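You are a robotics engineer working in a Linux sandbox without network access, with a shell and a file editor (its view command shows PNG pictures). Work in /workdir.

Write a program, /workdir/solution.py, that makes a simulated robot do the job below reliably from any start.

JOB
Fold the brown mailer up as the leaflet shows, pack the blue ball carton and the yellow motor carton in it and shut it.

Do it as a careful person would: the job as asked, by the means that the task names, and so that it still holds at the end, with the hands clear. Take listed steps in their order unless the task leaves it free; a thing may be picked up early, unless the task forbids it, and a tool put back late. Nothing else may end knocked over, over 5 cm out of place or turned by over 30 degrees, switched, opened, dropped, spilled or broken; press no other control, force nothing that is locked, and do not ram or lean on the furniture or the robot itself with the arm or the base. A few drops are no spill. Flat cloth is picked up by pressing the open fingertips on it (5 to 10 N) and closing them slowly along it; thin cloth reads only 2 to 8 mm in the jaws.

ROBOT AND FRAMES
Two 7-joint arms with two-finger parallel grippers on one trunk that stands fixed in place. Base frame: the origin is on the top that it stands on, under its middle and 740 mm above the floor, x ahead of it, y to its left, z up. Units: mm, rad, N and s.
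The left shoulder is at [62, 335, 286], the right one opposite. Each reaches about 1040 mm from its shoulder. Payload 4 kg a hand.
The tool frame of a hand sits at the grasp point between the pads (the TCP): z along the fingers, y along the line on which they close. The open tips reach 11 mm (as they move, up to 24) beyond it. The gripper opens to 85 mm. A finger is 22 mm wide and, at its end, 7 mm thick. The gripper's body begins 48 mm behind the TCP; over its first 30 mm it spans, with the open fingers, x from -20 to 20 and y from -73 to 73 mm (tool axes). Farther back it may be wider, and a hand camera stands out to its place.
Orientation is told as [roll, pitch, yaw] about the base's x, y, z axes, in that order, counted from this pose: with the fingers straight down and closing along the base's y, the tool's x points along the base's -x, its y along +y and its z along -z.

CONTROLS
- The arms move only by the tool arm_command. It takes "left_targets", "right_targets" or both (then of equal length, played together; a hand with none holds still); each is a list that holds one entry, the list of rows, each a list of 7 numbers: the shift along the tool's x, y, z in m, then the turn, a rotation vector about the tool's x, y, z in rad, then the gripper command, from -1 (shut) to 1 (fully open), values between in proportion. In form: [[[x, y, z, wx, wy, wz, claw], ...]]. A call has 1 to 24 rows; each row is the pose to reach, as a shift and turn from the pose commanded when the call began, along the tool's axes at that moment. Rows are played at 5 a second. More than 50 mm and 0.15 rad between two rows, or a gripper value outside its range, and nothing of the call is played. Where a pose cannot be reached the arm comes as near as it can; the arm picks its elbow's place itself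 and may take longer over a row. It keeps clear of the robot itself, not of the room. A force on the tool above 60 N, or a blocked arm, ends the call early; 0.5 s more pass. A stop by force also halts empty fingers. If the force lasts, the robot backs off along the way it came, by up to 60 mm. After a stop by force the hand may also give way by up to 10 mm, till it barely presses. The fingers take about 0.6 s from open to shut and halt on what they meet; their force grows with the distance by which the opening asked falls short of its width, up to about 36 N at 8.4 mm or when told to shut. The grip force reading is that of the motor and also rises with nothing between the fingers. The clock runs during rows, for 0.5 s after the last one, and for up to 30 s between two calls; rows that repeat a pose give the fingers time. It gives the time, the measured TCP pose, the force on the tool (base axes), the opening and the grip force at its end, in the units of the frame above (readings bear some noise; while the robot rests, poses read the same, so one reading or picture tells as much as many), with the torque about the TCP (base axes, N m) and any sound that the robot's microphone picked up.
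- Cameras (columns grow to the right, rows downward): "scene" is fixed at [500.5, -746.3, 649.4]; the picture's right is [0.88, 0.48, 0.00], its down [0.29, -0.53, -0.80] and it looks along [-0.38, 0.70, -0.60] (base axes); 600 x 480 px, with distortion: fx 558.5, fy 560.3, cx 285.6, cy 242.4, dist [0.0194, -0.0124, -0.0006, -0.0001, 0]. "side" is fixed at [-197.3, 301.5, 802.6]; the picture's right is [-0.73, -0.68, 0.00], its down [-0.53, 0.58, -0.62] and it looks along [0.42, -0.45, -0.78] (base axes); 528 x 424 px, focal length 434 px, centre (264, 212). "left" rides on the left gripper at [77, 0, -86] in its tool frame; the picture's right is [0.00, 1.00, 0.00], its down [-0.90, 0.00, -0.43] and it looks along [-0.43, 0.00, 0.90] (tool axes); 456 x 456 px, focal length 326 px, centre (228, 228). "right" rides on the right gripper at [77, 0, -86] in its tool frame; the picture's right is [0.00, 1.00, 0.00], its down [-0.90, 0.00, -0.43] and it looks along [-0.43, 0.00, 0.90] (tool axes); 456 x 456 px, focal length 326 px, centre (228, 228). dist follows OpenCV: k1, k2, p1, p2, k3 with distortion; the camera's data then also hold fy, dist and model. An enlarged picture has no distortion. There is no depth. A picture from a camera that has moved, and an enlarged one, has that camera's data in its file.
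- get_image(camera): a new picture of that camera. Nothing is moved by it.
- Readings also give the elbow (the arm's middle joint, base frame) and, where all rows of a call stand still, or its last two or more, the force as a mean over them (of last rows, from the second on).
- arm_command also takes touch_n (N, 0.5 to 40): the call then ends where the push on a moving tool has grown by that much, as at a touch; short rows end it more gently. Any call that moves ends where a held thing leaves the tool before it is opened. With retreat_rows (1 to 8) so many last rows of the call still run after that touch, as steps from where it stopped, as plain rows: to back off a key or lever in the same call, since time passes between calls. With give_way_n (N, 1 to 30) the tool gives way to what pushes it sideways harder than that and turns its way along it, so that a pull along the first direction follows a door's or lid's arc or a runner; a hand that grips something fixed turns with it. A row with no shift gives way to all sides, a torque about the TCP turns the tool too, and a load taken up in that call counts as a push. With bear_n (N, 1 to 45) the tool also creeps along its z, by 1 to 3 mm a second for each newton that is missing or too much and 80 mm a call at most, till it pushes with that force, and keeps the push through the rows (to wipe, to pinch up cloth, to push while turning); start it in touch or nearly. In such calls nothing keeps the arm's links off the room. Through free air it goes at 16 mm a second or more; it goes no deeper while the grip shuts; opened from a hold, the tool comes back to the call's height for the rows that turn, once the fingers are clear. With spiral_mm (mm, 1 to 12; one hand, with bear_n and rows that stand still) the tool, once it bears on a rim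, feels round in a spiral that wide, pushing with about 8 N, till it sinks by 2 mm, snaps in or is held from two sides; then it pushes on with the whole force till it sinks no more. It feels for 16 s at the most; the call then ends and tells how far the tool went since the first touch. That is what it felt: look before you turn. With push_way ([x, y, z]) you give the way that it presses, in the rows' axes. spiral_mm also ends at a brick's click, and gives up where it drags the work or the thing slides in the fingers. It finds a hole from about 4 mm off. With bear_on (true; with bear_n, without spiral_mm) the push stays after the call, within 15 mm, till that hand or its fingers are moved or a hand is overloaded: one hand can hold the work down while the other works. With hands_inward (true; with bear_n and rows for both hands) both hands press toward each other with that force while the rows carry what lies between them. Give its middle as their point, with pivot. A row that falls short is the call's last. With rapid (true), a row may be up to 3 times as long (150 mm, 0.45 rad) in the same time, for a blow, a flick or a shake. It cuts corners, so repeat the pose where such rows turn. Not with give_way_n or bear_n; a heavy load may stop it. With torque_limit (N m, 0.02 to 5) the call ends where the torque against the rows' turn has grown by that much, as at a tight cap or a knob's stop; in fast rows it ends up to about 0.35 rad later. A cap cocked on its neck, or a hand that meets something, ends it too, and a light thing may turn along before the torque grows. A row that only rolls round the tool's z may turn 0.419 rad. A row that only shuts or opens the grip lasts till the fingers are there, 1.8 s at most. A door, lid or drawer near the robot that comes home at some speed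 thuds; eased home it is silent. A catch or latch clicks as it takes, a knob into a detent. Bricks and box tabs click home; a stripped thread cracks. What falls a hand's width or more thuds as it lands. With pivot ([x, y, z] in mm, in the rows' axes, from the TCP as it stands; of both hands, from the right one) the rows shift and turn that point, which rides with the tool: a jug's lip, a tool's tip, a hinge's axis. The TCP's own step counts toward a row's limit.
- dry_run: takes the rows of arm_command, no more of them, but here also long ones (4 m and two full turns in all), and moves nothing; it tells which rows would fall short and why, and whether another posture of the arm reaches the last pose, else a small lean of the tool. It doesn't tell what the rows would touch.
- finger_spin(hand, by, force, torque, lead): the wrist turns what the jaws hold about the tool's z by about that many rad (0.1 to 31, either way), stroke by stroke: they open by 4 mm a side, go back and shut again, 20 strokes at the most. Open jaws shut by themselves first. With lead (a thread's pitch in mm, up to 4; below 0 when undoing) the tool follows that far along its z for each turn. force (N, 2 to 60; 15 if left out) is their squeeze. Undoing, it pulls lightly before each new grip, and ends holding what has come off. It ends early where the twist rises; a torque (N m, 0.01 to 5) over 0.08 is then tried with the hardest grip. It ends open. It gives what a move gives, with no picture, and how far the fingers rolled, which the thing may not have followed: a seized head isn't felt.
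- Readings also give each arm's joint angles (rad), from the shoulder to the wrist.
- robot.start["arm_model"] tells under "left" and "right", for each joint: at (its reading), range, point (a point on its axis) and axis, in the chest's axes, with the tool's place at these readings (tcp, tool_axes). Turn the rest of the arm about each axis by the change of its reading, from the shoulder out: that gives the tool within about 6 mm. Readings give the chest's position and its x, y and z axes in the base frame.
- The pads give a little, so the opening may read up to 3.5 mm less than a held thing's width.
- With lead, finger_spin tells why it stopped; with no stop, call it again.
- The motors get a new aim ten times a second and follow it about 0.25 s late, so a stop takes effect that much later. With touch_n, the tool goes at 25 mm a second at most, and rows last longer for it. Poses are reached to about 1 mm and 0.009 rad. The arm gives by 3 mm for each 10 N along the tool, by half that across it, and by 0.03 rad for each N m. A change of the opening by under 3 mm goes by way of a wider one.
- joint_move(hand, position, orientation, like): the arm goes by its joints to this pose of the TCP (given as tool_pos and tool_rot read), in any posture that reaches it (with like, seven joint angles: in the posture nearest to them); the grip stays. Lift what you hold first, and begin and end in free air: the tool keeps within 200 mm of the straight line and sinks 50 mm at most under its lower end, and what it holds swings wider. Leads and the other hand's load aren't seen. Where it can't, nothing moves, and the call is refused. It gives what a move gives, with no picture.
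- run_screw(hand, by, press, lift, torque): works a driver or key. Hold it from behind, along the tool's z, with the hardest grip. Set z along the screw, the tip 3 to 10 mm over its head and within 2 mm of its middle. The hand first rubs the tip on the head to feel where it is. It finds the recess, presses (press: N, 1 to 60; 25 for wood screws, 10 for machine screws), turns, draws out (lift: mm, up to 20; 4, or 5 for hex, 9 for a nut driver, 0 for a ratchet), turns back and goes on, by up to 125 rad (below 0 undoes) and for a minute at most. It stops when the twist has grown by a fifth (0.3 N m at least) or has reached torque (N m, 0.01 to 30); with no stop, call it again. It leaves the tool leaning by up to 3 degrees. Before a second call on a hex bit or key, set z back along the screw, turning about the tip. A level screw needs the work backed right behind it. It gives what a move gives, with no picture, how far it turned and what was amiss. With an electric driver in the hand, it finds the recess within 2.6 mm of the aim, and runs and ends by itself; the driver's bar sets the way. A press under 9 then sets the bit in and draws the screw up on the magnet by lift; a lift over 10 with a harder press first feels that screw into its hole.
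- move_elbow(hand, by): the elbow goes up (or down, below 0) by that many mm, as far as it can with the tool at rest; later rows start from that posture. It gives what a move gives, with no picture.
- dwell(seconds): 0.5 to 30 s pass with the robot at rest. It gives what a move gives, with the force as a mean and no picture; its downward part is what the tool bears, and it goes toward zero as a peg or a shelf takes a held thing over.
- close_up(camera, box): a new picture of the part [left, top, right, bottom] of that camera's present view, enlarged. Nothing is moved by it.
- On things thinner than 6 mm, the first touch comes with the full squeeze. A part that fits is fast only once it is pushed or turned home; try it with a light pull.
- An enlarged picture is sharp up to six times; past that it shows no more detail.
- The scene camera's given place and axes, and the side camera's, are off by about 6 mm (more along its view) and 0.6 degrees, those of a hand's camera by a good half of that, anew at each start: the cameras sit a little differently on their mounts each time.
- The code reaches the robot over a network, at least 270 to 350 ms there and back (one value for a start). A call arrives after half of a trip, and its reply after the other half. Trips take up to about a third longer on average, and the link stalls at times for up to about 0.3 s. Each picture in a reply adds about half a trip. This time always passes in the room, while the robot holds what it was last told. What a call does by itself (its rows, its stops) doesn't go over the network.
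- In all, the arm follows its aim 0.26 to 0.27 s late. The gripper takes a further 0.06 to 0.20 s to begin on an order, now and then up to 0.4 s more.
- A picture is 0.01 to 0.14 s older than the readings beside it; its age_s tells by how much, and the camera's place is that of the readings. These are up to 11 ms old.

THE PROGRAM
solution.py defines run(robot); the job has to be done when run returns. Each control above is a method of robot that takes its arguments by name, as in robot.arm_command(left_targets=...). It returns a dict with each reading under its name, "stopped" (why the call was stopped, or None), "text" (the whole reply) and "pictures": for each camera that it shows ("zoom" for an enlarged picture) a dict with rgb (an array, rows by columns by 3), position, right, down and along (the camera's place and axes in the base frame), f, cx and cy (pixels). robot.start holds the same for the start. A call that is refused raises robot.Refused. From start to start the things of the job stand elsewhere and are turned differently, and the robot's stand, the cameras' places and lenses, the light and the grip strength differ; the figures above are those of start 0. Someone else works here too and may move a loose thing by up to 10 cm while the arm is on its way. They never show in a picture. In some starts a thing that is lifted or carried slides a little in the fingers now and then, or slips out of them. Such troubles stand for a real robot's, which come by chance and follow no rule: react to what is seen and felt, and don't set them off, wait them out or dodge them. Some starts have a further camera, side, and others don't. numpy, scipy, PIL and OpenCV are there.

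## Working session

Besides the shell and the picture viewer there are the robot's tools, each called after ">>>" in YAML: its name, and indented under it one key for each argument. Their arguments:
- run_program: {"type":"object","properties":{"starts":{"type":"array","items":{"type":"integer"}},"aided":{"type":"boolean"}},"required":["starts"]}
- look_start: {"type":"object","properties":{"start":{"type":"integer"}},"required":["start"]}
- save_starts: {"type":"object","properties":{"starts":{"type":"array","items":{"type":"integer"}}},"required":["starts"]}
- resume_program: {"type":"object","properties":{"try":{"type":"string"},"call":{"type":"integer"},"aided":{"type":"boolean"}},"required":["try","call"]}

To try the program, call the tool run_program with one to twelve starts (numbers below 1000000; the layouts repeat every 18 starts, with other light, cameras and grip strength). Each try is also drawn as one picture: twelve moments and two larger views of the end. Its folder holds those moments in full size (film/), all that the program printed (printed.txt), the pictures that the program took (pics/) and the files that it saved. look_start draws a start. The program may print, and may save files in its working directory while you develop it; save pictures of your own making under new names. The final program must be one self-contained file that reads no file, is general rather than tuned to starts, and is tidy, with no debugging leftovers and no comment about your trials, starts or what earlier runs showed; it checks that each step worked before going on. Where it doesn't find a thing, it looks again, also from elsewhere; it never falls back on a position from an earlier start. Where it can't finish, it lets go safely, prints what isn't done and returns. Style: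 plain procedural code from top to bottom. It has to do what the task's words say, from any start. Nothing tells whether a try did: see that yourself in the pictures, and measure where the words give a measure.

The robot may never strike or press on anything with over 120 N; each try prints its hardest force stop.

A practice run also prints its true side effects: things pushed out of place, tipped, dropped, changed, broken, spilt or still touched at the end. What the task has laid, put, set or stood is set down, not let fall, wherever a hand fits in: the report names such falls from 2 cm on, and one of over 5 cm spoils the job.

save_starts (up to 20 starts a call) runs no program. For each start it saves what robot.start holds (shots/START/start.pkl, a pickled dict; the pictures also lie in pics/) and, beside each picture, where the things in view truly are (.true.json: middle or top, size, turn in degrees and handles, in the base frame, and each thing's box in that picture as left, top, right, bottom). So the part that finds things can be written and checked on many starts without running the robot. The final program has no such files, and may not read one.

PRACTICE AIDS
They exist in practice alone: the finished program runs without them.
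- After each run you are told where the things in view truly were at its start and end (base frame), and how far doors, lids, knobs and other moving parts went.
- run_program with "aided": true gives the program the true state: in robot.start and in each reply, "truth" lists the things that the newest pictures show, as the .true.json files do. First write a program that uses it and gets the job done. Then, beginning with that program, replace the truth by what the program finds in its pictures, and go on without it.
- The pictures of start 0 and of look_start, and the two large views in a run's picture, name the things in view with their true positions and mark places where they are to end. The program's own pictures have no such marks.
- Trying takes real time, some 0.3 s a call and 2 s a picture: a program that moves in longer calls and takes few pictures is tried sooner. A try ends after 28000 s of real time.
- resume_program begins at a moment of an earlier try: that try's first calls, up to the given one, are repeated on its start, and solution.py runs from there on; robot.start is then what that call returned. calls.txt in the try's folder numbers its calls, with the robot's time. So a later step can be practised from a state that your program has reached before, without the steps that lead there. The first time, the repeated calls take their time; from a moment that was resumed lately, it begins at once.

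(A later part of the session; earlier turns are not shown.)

```bash
cd /workdir; cat dev/build.sh; cat src/a_base.py src/b_motion.py
```

```text
#!/bin/sh
cd /workdir; cat src/*.py "$@" > solution.py; python3 -m py_compile solution.py
"""Folds the brown mailer, packs the two cartons in it and shuts it.

Lengths are in mm, angles in degrees and forces in N unless a name says otherwise.
The mailer's own frame has u along its long walls, v towards the lid and z up.
A place is (x, y, yaw) of that frame on the bench; a pose is (position, axes, opening) of a hand.
"""
from contextlib import suppress
from itertools import groupby, product
from types import SimpleNamespace

import cv2
import numpy as np
from scipy.sparse import coo_matrix
from scipy.sparse.csgraph import dijkstra
from scipy.spatial import cKDTree
from scipy.spatial.transform import Rotation

U, V, Z = np.eye(3)
HANDS = ('left', 'right')
SIDE = {'left': 1, 'right': -1}
OTHER = {'left': 'right', 'right': 'left'}
DOWN = np.diag([-1.0, 1.0, -1.0])       # the tool's axes at zero roll, pitch and yaw
UPPER_ARM, FOREARM, HAND_LENGTH = 421.0, 314.4, 309.5
CORNER = np.array([-11.0, 0.0, 0.0])    # the fingertips' narrow edge, on the side away from the camera
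CLEAR = 300.0                           # a hand at this height passes over everything on the bench
CARD = 3.0
CARTONS = {'blue': (72.0, 44.0, 17.0), 'yellow': (62.0, 36.0, 20.0)}
TRAY_FLOOR = 4.0
BENCH = np.array([800.0, 1260.0])       # depth and length
EASEL = (420.0, 195.0, 270.0)           # the leaflet's stand, whose face leans back by 26 degrees

S = SimpleNamespace()                   # what is known of the robot, the room and the mailer


class Failed(Exception):
    """A step did not come out as it should."""


class Blocked(Failed):
    """An arm could not go where it should."""


# ---------------------------------------------------------------- geometry

def vec(*values):
    return np.array(values, float)


def cos(deg):
    return np.cos(np.radians(deg))


def sin(deg):
    return np.sin(np.radians(deg))


def wrap(angle, half=180.0):
    return (angle + half) % (2 * half) - half


def dot(a, b):
    return np.einsum('...i,...i->...', a, b)


def length(v):
    return np.sqrt(dot(v, v))


def unit(v):
    v = np.asarray(v, float)
    return v / np.maximum(length(v), 1e-9)[..., None]


def rot(axis, deg):
    return cv2.Rodrigues(unit(axis) * np.radians(deg))[0]


def heading(deg):
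    return np.stack([cos(deg), sin(deg), 0 * cos(deg)], -1)


def bearing(v):
    return np.degrees(np.arctan2(v[..., 1], v[..., 0]))


def grid(*ranges):
    return np.stack(np.meshgrid(*ranges, indexing='ij'), -1).reshape(-1, len(ranges)).astype(float)


def axes(z, x):
    """Axes with this z, and with x as near to the one given as can be."""
    z = unit(z)
    x = unit(x - z * dot(x, z))
    return np.column_stack([x, np.cross(z, x), z])


def lean(deg, way, camera):
    """Axes of a hand that points down, its wrist leaning towards way and its camera facing camera."""
    return axes(-(cos(deg) * Z + sin(deg) * unit(way)), camera)


def tip_length(opening):
    """How far the fingertips reach beyond the grasp point."""
    return np.sqrt(57.5 ** 2 - (opening / 2 - 5.5) ** 2) - 33.2


def tips(point, R, opening=0.0, offset=(0, 0, 0)):
    """The pose that puts a spot of the fingertips, offset from their middle, at point."""
    return np.asarray(point, float) - R @ (vec(0, 0, tip_length(opening)) + offset), R, opening


def shifted(pose, shift):
    return pose[0] + shift, pose[1], pose[2]


def opened(pose, opening):
    return pose[0], pose[1], opening


def above(pose):
    return shifted(pose, Z * max(0.0, CLEAR - pose[0][2]))


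def frames(places):
    """Origins and axes of one place or of an array of places."""
    places = np.asarray(places, float)
    u, v = heading(places[..., 2]), heading(places[..., 2] + 90)
    return places * vec(1, 1, 0), np.stack([u, v, np.cross(u, v)], -1)


def placed(pose, place=None):
    """A pose in the mailer's frame, told in the base frame."""
    origin, M = frames(S.place if place is None else place)
    return origin + M @ pose[0], M @ pose[1], pose[2]


def spots(points, places):
    """Where points of a thing lie when it stands at these places."""
    origin, M = frames(places)
    return origin[..., None, :] + points @ np.swapaxes(M, -1, -2)


def apart(a, b):
    return length((a - b)[..., :2]) + 2 * np.abs(wrap((a - b)[..., 2]))


def unplaced(pose):
    origin, M = frames(S.place)
    return M.T @ (pose[0] - origin), M.T @ pose[1], pose[2]


# ---------------------------------------------------------------- the mailer

def rectangle(u0, u1, v0, v1):
    return [(u0, v0), (u1, v0), (u1, v1), (u0, v1)]


def make_panels():
    """Each panel's parent, a point on its crease, the crease's direction and its outline on the flat blank."""
    panels = {
        'base': (None, (0, 0), (1, 0), rectangle(-93, 93, -54, 54)),
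        'front': ('base', (0, -54), (-1, 0), rectangle(-90.2, 90.2, -114.5, -54)),
        'back': ('base', (0, 54), (1, 0), rectangle(-90.2, 90.2, 54, 115)),
        'lid': ('back', (0, 115), (1, 0), rectangle(-82.5, 82.5, 115, 219.3)),
        'flap': ('lid', (0, 219.3), (1, 0), [(-77.7, 219.3), (77.7, 219.3), (77.7, 254), (71, 268), (57, 274.3),
                                             (-57, 274.3), (-71, 268), (-77.7, 254)])}
    ear = [(90.2, 57), (136.5, 57), (139.7, 60), (139.7, 97), (114.5, 111), (90.2, 112.5)]
    wing = [(82.5, 117.5), (97, 122), (110, 130), (123, 145), (134, 162), (134, 194.5), (82.5, 212)]
    for s in (1, -1):
        for name, parent, crease, outline in (
                ('front ear', 'front', 90.2, [(u, -v) for u, v in ear]),
                ('back ear', 'back', 90.2, ear),
                ('outer', 'base', 93, rectangle(93, 154.3, -55.3, 55.3)),
                ('top', ('outer', s), 154.3, rectangle(154.3, 160.7, -51, 51)),
                ('inner', ('top', s), 160.7, [(160.7, -51), (219.5, -48), (219.5, 48), (160.7, 51)]),
                ('front tab', ('inner', s), 219.5, rectangle(219.5, 222.5, -37.5, -19)),
                ('back tab', ('inner', s), 219.5, rectangle(219.5, 222.5, 19, 37.5)),
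                ('wing', 'lid', 82.5, wing)):
            panels[name, s] = (parent, (s * crease, 0), (0, -s), [(s * u, v) for u, v in outline])
    return panels


PANELS = make_panels()
FLAT = dict.fromkeys(PANELS, 0.0)


def panel_frames(folds):
    """The turn and shift that take each panel from the flat blank to where these folds put it."""
    result = {}
    for name, (parent, point, way, _) in PANELS.items():
        R, t = result.get(parent, (np.eye(3), np.zeros(3)))
        Q, crease = rot(vec(*way, 0), folds.get(name, 0.0)), vec(*point, CARD / 2)
        result[name] = R @ Q, t + R @ (crease - Q @ crease)
    return result


def mailer_points(folds):
    """Points along the edges of all panels, in the mailer's frame."""
    points = []
    for name, (R, t) in panel_frames(folds).items():
        corners = np.array([(u, v, CARD / 2) for u, v in PANELS[name][3]]) @ R.T + t
        for a, b in zip(corners, np.roll(corners, 1, 0)):
            points.extend(np.linspace(a, b, int(length(b - a) / 40) + 1, endpoint=False))
    points = np.array(points)
    return points[np.unique(np.round(points / 14), axis=0, return_index=True)[1]]


def swung(crease, outward, deg, radius):
    """A point on the outer face of a panel that has been folded up by deg."""
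    return crease + radius * (cos(deg) * outward + sin(deg) * Z) + CARD / 2 * (sin(deg) * outward - cos(deg) * Z)


# ---------------------------------------------------------------- moving the arms

def call(control, **arguments):
    """Uses one of the robot's controls, and keeps its readings and the count of the clicks that it heard."""
    reply = getattr(S.robot, control)(**arguments)
    S.readings.update(reply)
    S.clicks += sum(line.count('click') for line in reply['text'].split('\n') if line.startswith('heard'))
    return reply


def width(hand):
    return S.readings[hand + '_grip_width']


def measured(hand):
    R = Rotation.from_euler('xyz', S.readings[hand + '_tool_rot']).as_matrix() @ DOWN
    return np.array(S.readings[hand + '_tool_pos'], float), R, S.aim[hand][2]


def between(a, b, step, turn):
    """Evenly spaced poses after a up to b, at most step (mm) and turn (rad) apart."""
    spin = Rotation.from_matrix(a[1].T @ b[1]).as_rotvec()
    count = int(max(length(b[0] - a[0]) / step, length(spin) / turn)) + 1
    return [(a[0] + (b[0] - a[0]) * t, a[1] @ Rotation.from_rotvec(spin * t).as_matrix(), a[2] + (b[2] - a[2]) * t)
            for t in np.arange(1, count + 1) / count]


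def clear_rows(hand, rows):
    """As many of these rows as an arm can follow before its elbow drifts close to a wall."""
    p, R = (np.array([[row[i] for row in [S.aim[hand]] + rows]]) for i in (0, 1))
    balls = follow(hand, np.array([S.readings[hand + '_joint angles']]), p, R)[1][0]
    room = edge_distance(balls[:, 1:4], S.walls).min(-1)
    return rows[:np.argmax(np.r_[room[1:] < min(105, room[0] - 3), True])]


def glide(hand, poses, step=45.0, turn=0.14, **options):
    """Moves a hand through poses in the base frame. Returns whether a touch ended the move."""
    rows = []
    for pose in poses:
        rows += between(rows[-1] if rows else S.aim[hand], pose, step, turn)
    while rows:
        if len(clear_rows(hand, rows[:24])) < len(rows[:4]):
            call('move_elbow', hand=hand, by=100)
        part, (p, R, _) = clear_rows(hand, rows[:24]), S.aim[hand]
        if not part:
            raise Blocked(f'the {hand} elbow is too close to a wall')
        targets = [[*map(float, R.T @ (q - p) / 1000), *map(float, Rotation.from_matrix(R.T @ Q).as_rotvec()),
                    float(np.clip(opening / 42.5 - 1, -1, 1))] for q, Q, opening in part]
        stopped = call('arm_command', **{hand + '_targets': [targets]}, **options)['stopped'] or ''
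        S.aim[hand] = part[-1]
        now = measured(hand)
        astray = length(now[0] - part[-1][0]) > 22 or np.trace(now[1].T @ part[-1][1]) < 2.97
        if stopped or astray or 'bear_n' in options:
            S.aim[hand] = now
        if 'left the tool' in stopped:
            if hand == S.carrier:
                raise Failed('the carton has slipped out of the fingers')
            rest = rows[min(int(np.argmin([length(row[0] - now[0]) for row in part])) + 1, len(rows) - 1):]
            rows = between(now, rest[0], step, turn) + rest[1:]
        elif stopped and 'touch_n' in options:
            return True
        elif stopped or (astray and 'bear_n' not in options):
            raise Blocked(f'the {hand} hand did not get through' + (f' ({stopped})' if stopped else ''))
        else:
            rows = rows[len(part):]
    return False


def work(hand, poses, step=45.0, turn=0.14, **options):
    """Moves a hand through poses in the mailer's frame."""
    return glide(hand, [placed(pose) for pose in poses], step, turn, **options)


def press(hand, force, rows, shift=0.0, **options):
    """A hand that touches something presses straight down on it for so many rows, and then moves by shift."""
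    poses = [S.aim[hand]] * rows + [shifted(S.aim[hand], shift)]
    glide(hand, poses, step=7, bear_n=force, push_way=(S.aim[hand][1].T @ -Z).tolist(), **options)


def set_grip(hand, opening):
    glide(hand, [opened(S.aim[hand], opening)])


def wait(seconds):
    call('dwell', seconds=seconds)


def rise(hand):
    """Takes a hand straight up until it is above everything on the bench, or as far as that way is free."""
    if S.aim[hand][0][2] < CLEAR - 30:
        with suppress(Blocked):
            glide(hand, [above(S.aim[hand])])
        S.aim[hand] = measured(hand)


def swing_to(hand, pose, swivel):
    """Goes to a pose in free air by the joints, with the elbow swung as planned."""
    goal = np.clip(posture(hand, pose[0], pose[1], swivel)[0], -3.05, 3.05)
    for tries in range(3):
        with suppress(S.robot.Refused):
            for p, R, like in detours(hand, goal)[tries] + [(pose[0], pose[1], goal)]:
                reply = call('joint_move', hand=hand, position=p.tolist(), like=like.tolist(),
                             orientation=Rotation.from_matrix(R @ DOWN).as_euler('xyz').tolist())
                S.aim[hand] = measured(hand)
                if reply['stopped']:
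                    raise Blocked(f'the {hand} arm was stopped on its way ({reply["stopped"]})')
            return
    glide(hand, [opened(pose, S.aim[hand][2])])


def travel(hand, pose, swivel=0.0):
    """Goes up, over everything and straight down to a pose in the base frame."""
    rise(hand)
    swing_to(hand, above(pose), swivel)
    if pose[0][2] < CLEAR or abs(pose[2] - S.aim[hand][2]) > 1:
        glide(hand, [opened(S.aim[hand], pose[2]), pose, pose])


def lead(hand, poses, step):
    """Moves a hand that holds something through many poses, and undoes the elbow's drift to one side on the way."""
    for first in range(0, len(poses), 3):
        glide(hand, poses[first:first + 3], step)
        p, R, _ = measured(hand)
        if length(S.readings[hand + '_elbow'] - posture(hand, p, R, 0.0)[1]) > 75:
            call('move_elbow', hand=hand, by=100)
```

```bash
cd /workdir; grep -n -A14 -B4 "look030" runs/053_start1023/log.txt | cut -c1-240; cat runs/053_start1023/printed.txt | cut -c1-200
```

```text
279-#319 857/779 joint park>travel>swing_to l tip[-360 -218  320] F[ 0.8  0.4 -1. ] w54.8 q[-1.3  0.3 -0.   1.4  0.   1.4 -0. ] front=90 back=84 +fe=90 +be=89 +o=90 +t=91 +i=89 +w=4 -fe=81 -be=84 @311,340,-101  
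280-#320 858/782 joint park>travel>swing_to r tip[430 198 315] F[ 0.4 -0.6  0.8] w18.0 q[0.5 0.3 0.  1.5 0.  1.4 0. ] front=90 back=84 +fe=90 +be=89 +o=90 +t=91 +i=89 +w=4 -fe=81 -be=84 @311,340,-101  
281-  look029 ['sc', 'si', 'le'] 111/137 doubt 1.6 1.2s [ 0.9  1.1 -0.2] {'+i': '95/89', '-fe': '62/81', '-be': '62/84', '-o': '91/0', '-t': '85/1', '-i': '95/1'}
282-#324 866/792 joint look>go_and_see>swing_to r tip[205 105 268] F[-0.2 -0.5 -0.6] w18.0 q[ 0.5  0.4 -0.1  1.8 -1.   0.9  1.8] front=90 back=84 +fe=90 +be=89 +o=90 +t=91 +i=89 +w=4 -fe=81 -be=84 @311,340,-101  
283:  look030 ['sc', 'si', 'le', 'ri'] 164/227 doubt 0.7 1.8s [0.8 0.6 0. ] {'+i': '95/89', '-fe': '62/81', '-be': '62/84', '-o': '89/0', '-t': '85/1', '-i': '95/1'}
284-#326 871/799 joint look>go_and_see>swing_to l tip[ -84 -113  325] F[-0.4  0.  -0.1] w54.8 q[-1.2 -0.3 -0.   2.  -0.3  1.5 -1.2] front=90 back=84 +fe=90 +be=89 +o=90 +t=91 +i=89 +w=4 -fe=81 -be=84 @311,340,-101  
285-  look031 ['sc', 'si', 'le', 'ri', 'le'] 260/339 doubt 0.5 2.1s [1.2 0.5 0.1] {'+i': '95/89', '-fe': '62/81', '-o': '93/0', '-t': '85/1', '-i': '95/1'}
286-  MISS [1.2 0.5 0.1]
287-  choose 1 0.3s [ 312.2  340.5 -100.9] side -1 margin 29 score 29 {'work': 'left', 'hold': 'right'} {'work': 0, 'hold': (58, 10, -1)} {'work': 0.0, 'hold': 0.0}
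288-#328 877/806 joint park>travel>swing_to l tip[-361 -216  320] F[-0.4  0.1 -1.1] w54.8 q[-1.3  0.3  0.   1.4 -0.   1.4  0. ] front=90 back=84 +fe=90 +be=89 +o=90 +t=91 +i=89 +w=4 -fe=81 -be=84 @311,340,-101  
289-#329 880/813 joint take_hold>approach>swing_to r tip[ 58 -54 276] F[0.2 0.6 0. ] w18.0 q[ 1.3  0.7 -0.   0.8 -0.   1.4  0.1] front=90 back=84 +fe=90 +be=89 +o=90 +t=91 +i=89 +w=4 -fe=81 -be=84 @311,340,-101  
290-  look032 ['sc', 'si', 'le', 'ri'] 228/271 doubt 0.5 0.3s [0.8 0.9 0.3] {'+i': '95/89', '-fe': '62/81', '-o': '95/0', '-t': '85/1', '-i': '95/1'}
291-#334 884/818 arm_c hold_front>take_hold>approach r tip[ 58 -54  77] F[ 0.8  0.1 -0.4] w33.9 q[ 1.2  0.9 -0.   1.2  0.   0.9  0.1] front=90 back=84 +fe=90 +be=89 +o=90 +t=91 +i=89 +w=4 -fe=81 -be=84 @311,340,-101  
292-#335 886/820 arm_c roll_side>hold_front>take_hold r tip[ 57 -54  27] F[ 0.2 -0.4 -0.4] w33.9 q[ 1.2  0.9 -0.   1.3  0.   0.8  0.1] front=90 back=84 +fe=90 +be=89 +o=90 +t=91 +i=89 +w=4 -fe=81 -be=84 @311,340,-101  
293-#336 888/823 arm_c roll_side>hold_front>take_hold r tip[ 57 -54  27] F[-0.6  0.4 -0.3] w2.7 q[ 1.2  0.9 -0.   1.3  0.   0.8  0.1] front=90 back=84 +fe=90 +be=89 +o=90 +t=91 +i=89 +w=4 -fe=81 -be=84 @312,340,-101  
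294-#337 896/830 joint enter>approach>swing_to l tip[-246   -8  282] F[-0.4  0.1  0.1] w54.8 q[-0.9  0.5  0.1  1.3 -0.2  1.7 -2. ] front=90 back=84 +fe=90 +be=89 +o=90 +t=91 +i=89 +w=4 -fe=81 -be=84 @312,340,-101  
295-#338 900/832 arm_c raise_side>enter>approach l tip[-243   -8   22] F[0.4 0.2 0.3] w0.1 q[-0.9  0.8  0.   1.7 -0.3  1.1 -1.9] front=90 back=84 +fe=90 +be=89 +o=90 +t=91 +i=89 +w=4 -fe=81 -be=84 @312,340,-101  
296-#339 902/834 arm_c roll_side>raise_side>raise_side r tip[ 63 -55  34] F[-0.2 -0.6 -0.2] w2.7 q[ 1.2  0.8 -0.1  1.6  0.   0.4  0.1] front=90 back=84 +fe=90 +be=89 +o=90 +t=91 +i=89 +w=4 -fe=81 -be=84 @311,338,-101 tilt12  
297-#340 903/836 arm_c roll_side>raise_side>raise_side l tip[-208   -7    8] F[-0.1  0.1  0.1] w0.1 q[-0.9  1.  -0.   1.6 -0.3  1.2 -1.9] front=90 back=84 +fe=90 +be=89 +o=90 +t=91 +i=89 +w=4 -fe=81 -be=84 @310,338,-101 tilt12  
#36 t79 survey; #94 t247 raise_front; #176 t444 raise_back; #203 t504 fold_ears; #240 t590 fold_ears; #291 t714 roll_side; Trying again, since the side wall did not come up.
MISS; #361 t881 roll_side; #416 t993 pack; Trying again, since the yellow carton is not in the fingers.
#481 t1117 pack; #520 t1193 fold_wing; #562 t1285 fold_wing; #621 t1404 shut_lid; The mailer is folded, packed and shut.
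```

```bash
cd /workdir; cat src/e_hold.py src/f_steps.py
```

```text
# ---------------------------------------------------------------- holding and placing the mailer

def front_grip(u, tilt, camera):
    """A pinch on the front wall; tilt leans the wrist towards +u, and camera is the side that the camera faces."""
    return tips(vec(u, -54, 27), lean(tilt, U, camera * U))


GRIPS = {(u * s, tilt * s, camera): front_grip(u * s, tilt * s, camera)
         for u, tilt in ((58, 10), (48, 24), (30, 0)) for s in (1, -1) for camera in (1, -1)}


def grips_opposite(s):
    return {key: [grip] for key, grip in GRIPS.items() if key[0] * s < -40}


def tilted(grip, roll, pitch=0.0):
    """The grip with the mailer's side at +u raised by roll and its lid raised by pitch."""
    T, foot = rot(V, -roll) @ rot(U, pitch), vec(-93 * np.sign(roll), -54, 0)
    return foot + T @ (grip[0] - foot) + Z, T @ grip[1], grip[2]


def approach(hand, pose, swivel, balls):
    """Brings a hand down to a pose in the mailer's frame. A mailer that nobody holds is looked at first."""
    if S.holder is None:
        park(OTHER[hand], balls)
    rise(hand)
    swing_to(hand, above(placed(pose)), swivel)
    if S.holder is None:
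        expected = S.place
        look(quick=True)
        if apart(expected, S.place) > 15:
            raise Failed('the mailer has been moved')
    work(hand, [above(pose), pose, pose])


def enter(plan, part):
    """Brings the hand for a part of the plan to the start of its path, and returns that hand and that path."""
    approach(plan.hand[part], plan.path[part][0], plan.swivel[part], plan.balls[part])
    return plan.hand[part], plan.path[part]


def check_pinch(hand):
    if not 0.8 < width(hand) < 7:
        raise Failed('the card is not between the fingers')


def take_hold(hand, key, swivel, balls):
    """Lowers the open fingers over the front wall, which may lean out, and shuts them on it."""
    if (hand, key) == (S.holder, S.grip):
        return
    let_go()
    grip, out = GRIPS[key], 0 if S.locked else 30
    astride = opened(shifted(grip, -out / 2 * V), 34 + out)
    approach(hand, shifted(astride, 50 * Z), swivel, balls)
    if work(hand, [astride], step=6, touch_n=12):
        raise Failed('the fingers came down on the front wall')
    S.holder, S.grip, S.folds['front'] = hand, key, 90
    work(hand, [opened(grip, 32), opened(grip, 18), grip, grip, grip])
    check_pinch(hand)


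def hold_front(plan):
    take_hold(plan.hand['hold'], plan.key['hold'], plan.swivel['hold'], plan.balls['hold'])


def let_go(opening=30.0):
    """The hand that holds the mailer, if any, lets go and rises."""
    if S.grip and not S.locked:
        S.folds['front'] = 78
    hand, S.holder, S.grip = S.holder, None, None
    if hand:
        if S.aim[hand][2] < opening and width(hand) > 0.8:
            set_grip(hand, opening)
        glide(hand, [shifted(S.aim[hand], 50 * Z)], step=20)
        rise(hand)


def pressing(u, v, R, opening=0.0):
    """The pose with the lowest corner of the fingertips a little above a spot of the flat card."""
    down = R.T @ -Z
    corner = vec(11 * np.clip(down[0] * 50, -1, 1), (opening / 2 + 3.3) * np.clip(down[1] * 50, -1, 1), -3)
    return tips(vec(u, v, 13), R, opening, corner + 3 * unit(down * vec(0, 1, 1)))


def touch_card(hand, pose):
    if not work(hand, [shifted(pose, -16 * Z)], step=2, touch_n=2):
        raise Failed('the fingers did not meet the card')
    S.holder = hand


def bear_down(hand, pose, force):
    """A hand that stands at a pressing pose presses the card on the bench and keeps pressing."""
    touch_card(hand, pose)
    for _ in range(3):
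        press(hand, force, 3, bear_on=True)
        if S.readings[hand + '_contact_force'][2] > 0.6 * force:
            return
    raise Failed('the holding hand does not press on the card')


def place_in(hand, grip):
    """The place of a thing that a hand holds with this grip."""
    p, R, _ = S.aim[hand]
    M = R @ grip[1].T
    return vec(*(p - M @ grip[0])[:2], bearing(M[:, 0]))


def slide(hand, key, places):
    """Slides the mailer through these places by its front wall."""
    balls = np.vstack(ease_at(hand, [above(GRIPS[key]), GRIPS[key]], places, swivels=(0,))[2])
    if (hand, key) == (S.holder, S.grip):
        park(OTHER[hand], balls)
    take_hold(hand, key, 0.0, balls)
    places = places + np.linspace(1, 0, len(places))[:, None] * wrap(S.place - places[0])
    poses = [placed(shifted(GRIPS[key], Z), place) for place in places[1:]] + [placed(GRIPS[key], places[-1])]
    try:
        lead(hand, poses, 25)
    finally:
        S.place = place_in(hand, GRIPS[key])
    check_pinch(hand)
    look()
    if apart(S.place, places[-1]) > 30:
        raise Failed('the mailer did not follow the hand')


def plan_here(ways):
    return choose(ways, S.place[None], np.zeros(1))


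def drag(goal):
    """Draws the flat blank some way towards goal with a fingertip, which slips on it for half of its stroke."""
    shift = unplaced((goal * vec(1, 1, 0), DOWN, 0))[0]
    shift *= min(1, 65 / length(shift))
    starts = {(turn, camera): pressing(*-0.4 * shift[:2], lean(30, heading(turn), camera * heading(turn)))
              for turn in range(0, 360, 30) for camera in (1, -1)}
    plan = plan_here([way_of(work={key: [pose, shifted(pose, 1.8 * shift)] for key, pose in starts.items()})])
    if plan.margin < -15:
        raise Failed('no hand reaches the flat blank')
    hand, path = enter(plan, 'work')
    touch_card(hand, path[0])
    press(hand, 8, 3, shift=frames(S.place)[1] @ (1.8 * shift))
    let_go()
    S.place = S.place + (goal - S.place) * min(1, 65 / apart(goal, S.place))
    look()


def arrange_flat(ways):
    """Picks a way to do a step on the flat blank, which has no handle, and drags it only if it has to."""
    plan = plan_here(ways)
    for _ in range(6):
        if plan.margin >= 10:
            break
        places = S.place + grid(range(-180, 181, 12), range(-180, 181, 12), [0])
        places = places[(footing(places) > 10) | (apart(places, S.place) < 1)]
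        other = choose(ways, places, apart(places, S.place) / 5 + 10)
        if other.score <= plan.score:
            break
        drag(other.place)
        plan = plan_here(ways)
    return plan


def arrange_folded(ways):
    """Picks a way to do a step, and first slides the mailer if there is a better place for it."""
    plan, legs = plan_here(ways), []
    grips = {(hand, key): [above(grip), grip] for hand in HANDS for key, grip in GRIPS.items()}
    for spacing in (30, 18):
        if plan.margin >= 20 and plan.score > -10:
            break
        chart = explore(S.place, spacing, footing, grips, (S.holder, S.grip))
        reached = np.isfinite(chart.cost[0]) & (footing(chart.places) > 8)
        other = choose(ways, chart.places[reached], chart.cost[0, reached]) if reached.any() else plan
        if other.score > plan.score:
            plan, legs = other, legs_to(chart, other.place, (other.hand.get('hold'), other.key.get('hold')))
    for (hand, key), places in legs:
        slide(hand, key, places)
    return plan


def arrange(ways):
    """Picks a way to do a step and brings the mailer to its place for that."""
    plan = arrange_folded(ways) if folded('front') else arrange_flat(ways)
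    if plan.margin < -15:
        raise Failed('the arms cannot reach the mailer as this step needs')
    return plan


# ---------------------------------------------------------------- the walls

def lifting(u, deg, overlap):
    """Upright shut fingers with their narrow side against the edge of the front wall as it rises."""
    radius = 60.5 - overlap
    return tips(vec(u, -54 - radius * cos(deg), radius * sin(deg) - 0.5), lean(0, -V, -V), 0.0, CORNER)


def ploughing(u, f, deg, radius, tilt=38.0, turn=0.0):
    """Leaning shut fingers under the front wall (f = -1) or the back wall (f = 1) as it is folded by deg."""
    way = f * cos(turn) * V + sin(turn) * U
    return tips(swung(vec(u, 54 * f, CARD / 2), f * V, deg, radius), lean(tilt, way, way), 0.0, CORNER)


def front_path(u, tilt, turn):
    """The fingers go down beside the front wall's edge, lift it, leave it and then push from under it."""
    edge = ((-0.7, -4.5), (-0.7, 9.5), (5, 9.5), (12, 9.5), (22, 9), (30, 8.5), (45, 7), (60, 5.5), (70, 4),
            (70, -12), (15, -25))
    under = [(12, 80)] + [(deg, 50) for deg in range(18, 147, 8)]
    return ([shifted(lifting(u, 0, -9.5), 9 * Z)] + [lifting(u, deg, overlap) for deg, overlap in edge]
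            + [ploughing(u, -1, deg, radius, tilt, turn) for deg, radius in under])


def raise_front():
    """Lifts the front wall by its edge, then folds it well past upright so that it stays up.

    Friction does the lifting, so the fingers go in farther if the blank gives way to them."""
    if folded('front'):
        return
    holds = {(turn, camera): [pressing(0, 30 + abs(turn) / 4, lean(25, way, camera * way), 80)]
             for turn in (0, 25, -25, 50, -50) for way in [heading(90 + turn)] for camera in (1, -1)}
    paths = {(u, turn): front_path(u, 35, turn) for u, turn in ((30, 0), (-30, 0), (30, 30), (-30, -30))}
    moving = swept({'front': 30}, {'front': 90}, {'front': 145})
    plan = arrange([way_of(0, [(0, -40, 0)], moving, hold=holds, work=paths)])
    holder, path = enter(plan, 'hold')
    bear_down(holder, path[0], 33)
    along, inward = heading(S.place[2]), heading(S.place[2] + 90)
    press(holder, 33, 1, shift=0.6 * along * (along @ S.readings[holder + '_contact_force']), bear_on=True)
    hand, path = enter(plan, 'work')
    work(hand, path[1:3] + [path[2]] * 2, step=2.5)
    S.place = S.place + inward * np.clip(13 + inward @ S.readings[hand + '_contact_force'], 0, 4)
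    work(hand, path[2:10], step=2.5)
    work(hand, path[10:14], step=10)
    work(hand, path[14:], step=8)
    wait(4)
    work(hand, path[:20:-1] + [shifted(path[20], -30 * V)], step=12)
    rise(hand)
    let_go()
    confirm({'front': 85})


def back_path(s, turn):
    """The fingers go in under the lid, raise it with the back wall and slide down to push on the wall itself."""
    R = ploughing(0, 1, 0, 0, turn=turn)[1]
    spiral = ((20, 15, 198), (20, 30, 195), (20, 45, 192), (0, 60, 188), (0, 80, 175), (-20, 95, 150), (-20, 98, 120),
              (-20, 98, 80), (-20, 100, 50), (-20, 115, 50), (-20, 130, 52), (-20, 138, 54), (-20, 142, 54))
    return ([tips(vec(22 * s, v, z), R, 0.0, CORNER) for v, z in ((305, 30), (254, 16))]
            + [ploughing(u * s, 1, deg, radius, turn=turn) for u, deg, radius in spiral])


def tipping(key, s):
    """From a pinch on the front wall a hand tips the blank, lays it down again and opens to press on the base."""
    (u, tilt, camera), grip = key, GRIPS[key]
    return [grip, tilted(grip, 0, 14), tilted(grip, 25 * s, 14), tilted(grip, 0, 14), grip, opened(grip, 14),
            pressing(u, -37, lean(tilt / 2, U, camera * U), 50)]


def back_way(s):
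    """The way to fold the back wall while the other hand presses on a side wall, after tipping the blank if need be."""
    moving = np.vstack([swept({'back': 15}, {'back': 60}, {'back': 150}),
                        grid((100 * s, 160 * s, 222 * s), (-55, 55), [50])])
    holds = {(turn, camera): [pressing(-150 * s, -10, lean(38, way, rot(Z, camera) @ way))]
             for turn in (0, 30) for way in [-s * cos(turn) * U - sin(turn) * V] for camera in (0, 90, -90)}
    way = way_of(s, [(-150 * s, -10, 0), (0, 54, 0)], moving, work={turn: back_path(s, turn * s) for turn in (0, 25)},
                 hold_side=holds)
    if S.folds['back'] < 20:
        way.parts['hold'] = {key: tipping(key, s) for key in GRIPS if abs(key[0]) < 50}
    return way


def lift_lid(plan):
    """Gets a finger under the lid and creases the back wall.

    The finger stays there, or the lid's weight would tip the blank over."""
    holder, hold = plan.hand['hold'], plan.path['hold']
    hold_front(plan)
    work(holder, hold[1:3], step=10)
    check_pinch(holder)
    hand, path = enter(plan, 'work')
    work(hand, path[1:2], step=15)
    work(holder, hold[3:], step=10, turn=0.08)
    bear_down(holder, hold[-1], 18)
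    work(hand, path[2:9], step=12)
    wait(3)
    work(hand, path[7:3:-1] + [shifted(path[4], -12 * Z)], step=20)
    let_go(80)
    S.holder = hand
    confirm({'back': 48})


def raise_back():
    """Folds the back wall well past upright, once more if it does not then stay upright."""
    for _ in range(3):
        if S.folds['back'] > 87:
            return
        plan = arrange([back_way(s) for s in (1, -1)])
        if 'hold' in plan.path:
            lift_lid(plan)
        else:
            let_go()
        holder, path = enter(plan, 'hold_side')
        bear_down(holder, path[0], 25)
        hand, path = (plan.hand['work'], plan.path['work']) if 'hold' in plan.path else enter(plan, 'work')
        work(hand, path[4:], step=12)
        press(hand, 15, 10)
        depth = S.aim[hand][0][2] - 5.3
        for force in (25, 33, 33, 33, 38, 38, 42, 42):
            if S.aim[hand][0][2] > depth:
                press(hand, force, 7)
        wait(2)
        work(hand, path[:9:-1] + [shifted(path[10], 90 * V)], step=12)
        rise(hand)
        let_go()
        S.folds.update({('back ear', 1): -25, ('back ear', -1): -25})
        confirm({'back': 88, 'front': 70})


def sweeping(s, f, crease, radius, gain, deg):
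    """Leaning shut fingers on the outer face of an ear or wing with an upright crease, as it is folded by deg."""
    turn = -5 + min(deg, 150) * gain
    way = s * cos(turn) * U - f * sin(turn) * V
    R, face = lean(38, way, way), s * sin(deg) * U + f * cos(deg) * V
    point = crease + radius * (s * cos(deg) * U - f * sin(deg) * V) + face * (CARD / 2 + 6.3 * abs(face @ R[:, 1]))
    return tips(point, R, 0.0, CORNER)


def sweep_path(s, f, crease, radius, gain, most):
    """The fingers come in from the side, behind an ear or wing, and take it round its crease."""
    arc = [sweeping(s, f, crease, radius, gain, deg) for deg in np.linspace(0, most, 13)]
    behind = shifted(arc[0], 32 * f * V)
    return [shifted(behind, 60 * s * U), behind] + arc


def sweep(hand, path, s, seconds):
    """Folds an ear or wing far past square, so that it springs back to square, and leaves it."""
    work(hand, path[:2], step=25)
    work(hand, path[2:], step=9)
    wait(seconds)
    work(hand, [path[12], path[10], path[8], shifted(path[8], 70 * s * U)], step=20)


def ear_paths(s):
    return (sweep_path(s, 1, vec(90.2 * s, 54, 28), 33, 0.28, 165),
            sweep_path(s, -1, vec(90.2 * s, -54, 28), 33, 0.16, 150))


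def fold_ears():
    """Folds in the two ears of one side, if there is a side whose wall lies flat and whose ears stand out."""
    sides = [s for s in (1, -1)
             if S.folds['outer', s] < 15 and min(S.folds['back ear', s], S.folds['front ear', s]) < 72]
    if not sides:
        return
    plan = arrange([way_of(s, work={0: sum(ear_paths(s), [])}, hold=grips_opposite(s)) for s in sides])
    hold_front(plan)
    hand, _ = enter(plan, 'work')
    for path in ear_paths(plan.side):
        sweep(hand, path, plan.side, 2)
    rise(hand)
    confirm({('back ear', plan.side): 86, ('front ear', plan.side): 82})


def nudge_path(u, turn):
    """A push that sets the back wall upright, so that its ears lie low enough for a side wall to go over them."""
    arc = [ploughing(u, 1, deg, 50, turn=turn) for deg in (70, 95, 80)]
    away = shifted(arc[0], 90 * V)
    return [away, shifted(arc[0], 10 * V)] + arc[1:] + [away]


def side_pose(s, point, opening, tilt, finger):
    """A hand at a side wall; point is the outer face of its inner finger (-1) or the pad of its outer finger (1)."""
    R = lean(tilt, s * U, -V)
    outward = np.sign(R[:, 1] @ (s * U))
    return tips(point, R, opening, outward * finger * (opening / 2 + 6.3 * (finger < 0)) * V)


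def side_paths(s):
    """The paths that get under a side wall, raise it, crease its top down on the ears and roll the rest over them."""
    crease = vec(93 * s, -8, CARD / 2)
    under = [side_pose(s, vec(238 * s, -8, 25), 0, 25, -1), side_pose(s, vec(203 * s, -8, 12), 0, 38, -1)]
    rising = [side_pose(s, swung(crease, s * U, deg, radius), opening, 38, -1) for deg, radius, opening in
              ((25, 106, 0), (50, 104, 0), (70, 100, 0), (70, 100, 28), (70, 100, 55), (85, 98, 55))]
    rolling = [side_pose(s, vec(u * s, -8, z), opening, tilt, 1) for u, z, opening, tilt in
               ((115, 52, 55, 38), (97, 44, 55, 38), (97, 54, 28, 34), (96, 46, 20, 22), (96, 38, 34, 14),
                (95, 30, 38, 0), (95, 20, 36, 0), (95, 13, 30, 0), (95, 12, 20, 0))]
    return under, rising, rolling


def raise_side(plan):
    """Tips the mailer to get a finger under a side wall, and raises that wall."""
    s, holder, grip = plan.side, S.holder, GRIPS[S.grip]
    under, rising, _ = side_paths(s)
    if 'nudge' in plan.path:
        hand, path = enter(plan, 'nudge')
        work(hand, path[1:2], step=25)
        work(hand, path[2:3], step=6)
        work(hand, path[3:4], step=2)
        work(hand, path[4:], step=20)
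    hand, _ = enter(plan, 'work')
    work(holder, [tilted(grip, 12 * s)], step=10, turn=0.08)
    check_pinch(holder)
    work(hand, under[1:], step=15)
    work(holder, [grip], step=10, turn=0.08)
    work(hand, rising, step=11)
    S.folds['outer', s] = 82
    S.folds = match_mailer(views_of(spots(mailer_points(S.folds), S.place)), [('outer', s)]).folds
    if S.folds['outer', s] < 15:
        raise Failed('the side wall did not come up')


def lock_side(hand, s):
    """Rolls a raised side wall over the ears, squeezes it, drags its tabs to their slots and presses them home."""
    rolling, grip, clicks = side_paths(s)[2], side_pose(s, vec(94.5 * s, -8, 12), 9, 0, 1), S.clicks
    S.folds.update({('outer', s): 50, ('top', s): 40, ('inner', s): 60})
    work(hand, rolling[:2], step=6)
    work(hand, rolling[2:4], step=2.5, turn=0.05)
    work(hand, rolling[4:6], step=4, turn=0.06)
    work(hand, rolling[6:], step=3)
    work(hand, [opened(grip, 20), opened(grip, 12), opened(grip, 6), opened(grip, 0), opened(grip, 0)], step=3)
    work(hand, [opened(grip, 7)] * 3 + [opened(shifted(grip, -7 * Z), 7)], step=2)
    work(hand, [opened(grip, 7), opened(grip, 40)], step=4)
    over = tips(vec(88 * s, -8, 82), grip[1])
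    work(hand, [opened(over, 40), over, over], step=20)
    for v in (0, 24, -20):
        top = shifted(over, v * V - 20 * Z)
        work(hand, [shifted(top, 9 * Z)], step=15)
        work(hand, [top], step=3)
        press(hand, 20, 8)
        work(hand, [shifted(top, 15 * Z)], step=10)
        if S.clicks >= clicks + 2:
            break
    if S.clicks == clicks:
        raise Failed('the tabs of a side wall did not click home')
    rise(hand)


def roll_side():
    """Locks one side wall over its ears. A try that fails may push the ears out, so they are then folded anew."""
    fold_ears()
    ways = []
    for s in (s for s in (1, -1) if s not in S.locked):
        holds = {key: path + [tilted(path[0], 12 * s)] for key, path in grips_opposite(s).items()}
        ways.append(way_of(s, [(85 * s, 0, 0), (-93 * s, -20, 0)], grid((160 * s, 222 * s), (-55, 0, 55), [30]),
                           work={0: sum(side_paths(s), [])}, hold=holds))
        if not S.locked:
            ways[-1].parts['nudge'] = {turn: nudge_path(30 * s, turn * s) for turn in (0, 30, 55)}
    plan = arrange(ways)
    s = plan.side
    hold_front(plan)
    try:
        raise_side(plan)
        lock_side(plan.hand['work'], s)
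    except Failed:
        S.folds.update({('front ear', s): 62, ('back ear', s): 62})
        raise
    S.folds.update({('top', s): 85, ('inner', s): 95, ('front ear', s): 90, ('back ear', s): 90})
    confirm({('outer', s): 90})
    S.locked.append(s)


# ---------------------------------------------------------------- the lid

LID_HINGE = vec(0, 57.5, 62)
FLAP_HINGE = vec(0, 62, 166.3)


def wing_path(s):
    return sweep_path(s, 1, vec(82.5 * s, 61, 122), 36, 0.35, 172)


def lid_grip(u, height, tilt, camera):
    return tips(vec(u, FLAP_HINGE[1], height), lean(tilt, U, camera * U))


def over_lid(grip):
    """The open hand above the upright lid."""
    return opened(shifted(grip, (250 - grip[0][2]) * Z), 85)


def pinch_lid(plan, part):
    """Lowers the open fingers over the upright lid and shuts them on it. Returns the hand."""
    hand, (_, grip, *_) = enter(plan, part)
    if work(hand, [opened(grip, 85)], step=8, touch_n=12):
        raise Failed('the fingers came down on the flap')
    work(hand, [opened(grip, opening) for opening in (70, 55, 40, 28, 16, 8, 0, 0, 0)])
    check_pinch(hand)
    return hand


def fold_wing():
    """One hand holds the lid by its top while the other folds a wing."""
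    ways = []
    for s in (s for s in (1, -1) if not folded(('wing', s))):
        grips = {(tilt, camera): lid_grip(0, 152, -s * tilt, camera) for tilt in (0, 12) for camera in (1, -1)}
        holds = {key: [over_lid(grip), grip] for key, grip in grips.items()}
        ways.append(way_of(s, work={0: wing_path(s)}, hold_lid=holds))
    if not ways:
        return
    plan = arrange(ways)
    let_go()
    S.holder = pinch_lid(plan, 'hold_lid')
    hand, path = enter(plan, 'work')
    sweep(hand, path, plan.side, 5)
    rise(hand)
    let_go(50)
    confirm({('wing', plan.side): 95})


def bending(camera, deg):
    """The pinch on the flap with the flap bent forward by deg."""
    (p, R, _), T = lid_grip(0, 175, 0, camera), rot(U, deg)
    return FLAP_HINGE + T @ (p - FLAP_HINGE), T @ R, 0.0


def bend_flap(plan):
    """Creases the flap so that it stays bent forward by about 40 degrees."""
    hand, path = pinch_lid(plan, 'bend'), plan.path['bend']
    S.folds['flap'] = 15
    work(hand, path[2:], step=10, turn=0.09)
    wait(5)
    check_pinch(hand)
    S.folds['flap'] = 40
    work(hand, [path[7], path[6], path[5], opened(path[5], 30)], step=10, turn=0.09)
    work(hand, [opened(shifted(path[5], -70 * path[5][1][:, 2]), 30)], step=15)


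def on_lid(deg, along):
    """A point of the lid once it has come down by deg from upright, and the way that its outer face looks."""
    return LID_HINGE + along * (cos(deg) * Z - sin(deg) * V), cos(deg) * V + sin(deg) * Z


def touching(point, face, finger, opening, tilt, camera):
    """An open hand whose front (-1) or rear (1) fingertip touches the card at point."""
    R = lean(tilt, -V, camera * U)
    offset = vec(0, finger * np.sign(R[1, 1]) * (opening / 2 + 3.15), -3.15)
    return tips(point + (CARD / 2 + 3.15) * face, R, opening, offset)


def tuck_path(camera):
    """The front finger leads the flap's edge in behind the front wall; then the rear finger takes the lid down."""
    path = []
    for lid, flap, along, opening, tilt in (
            (-6, 15, 45, 30, 15), (-2, 42, 45, 30, 15), (14, 46, 44, 35, 15), (30, 50, 42, 45, 15),
            (42, 60, 39, 45, 22), (47, 75, 37, 45, 30), (48, 95, 35, 45, 32), (49, 114, 34, 45, 32),
            (57, 114, 34, 45, 31), (64, 114, 34, 45, 30)):
        point, face = on_lid(lid + flap, along)
        path.append(touching(point - LID_HINGE + on_lid(lid, 104.3)[0], face, -1, opening, tilt, camera))
    return path + [touching(*on_lid(lid, along), 1, opening, tilt, camera) for lid, along, opening, tilt in
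                   ((68, 63, 45, 20), (71, 62, 70, 10), (80, 62, 72, 8), (90, 62, 72, 8), (94, 62, 72, 8))]


def shut_lid():
    """With one finger behind the mailer, the other hand bends the flap, tucks it in and presses the lid down."""
    if S.folds['lid'] > 84 and S.folds['flap'] > 70:
        return
    backs = {turn: ploughing(0, 1, 84, 34, 45, turn) for turn in (0, 30, -30)}
    plan = arrange([way_of(
        on_bench=grid((-93, 93), (-54, 54), [0]),
        bend={camera: [over_lid(bending(camera, 0))] + [bending(camera, deg) for deg in range(0, 71, 10)]
              for camera in (1, -1)},
        tuck={camera: tuck_path(camera) for camera in (1, -1)},
        hold_back={turn: [shifted(pose, 45 * V), pose] for turn, pose in backs.items()})])
    let_go()
    holder, path = enter(plan, 'hold_back')
    S.holder = holder
    work(holder, [shifted(path[1], 8 * V)], step=15)
    work(holder, path[1:], step=3)
    if S.folds['flap'] < 34:
        bend_flap(plan)
    hand, path = enter(plan, 'tuck')
    for pose in path[1:]:
        work(hand, [pose], step=6, turn=0.07)
    wait(5)
    work(hand, [shifted(path[-1], 60 * Z)], step=8)
    rise(hand)
    work(holder, plan.path['hold_back'][:1], step=15)
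    let_go()
    S.folds['flap'] = 90
    confirm({'lid': 91}, 10)
```

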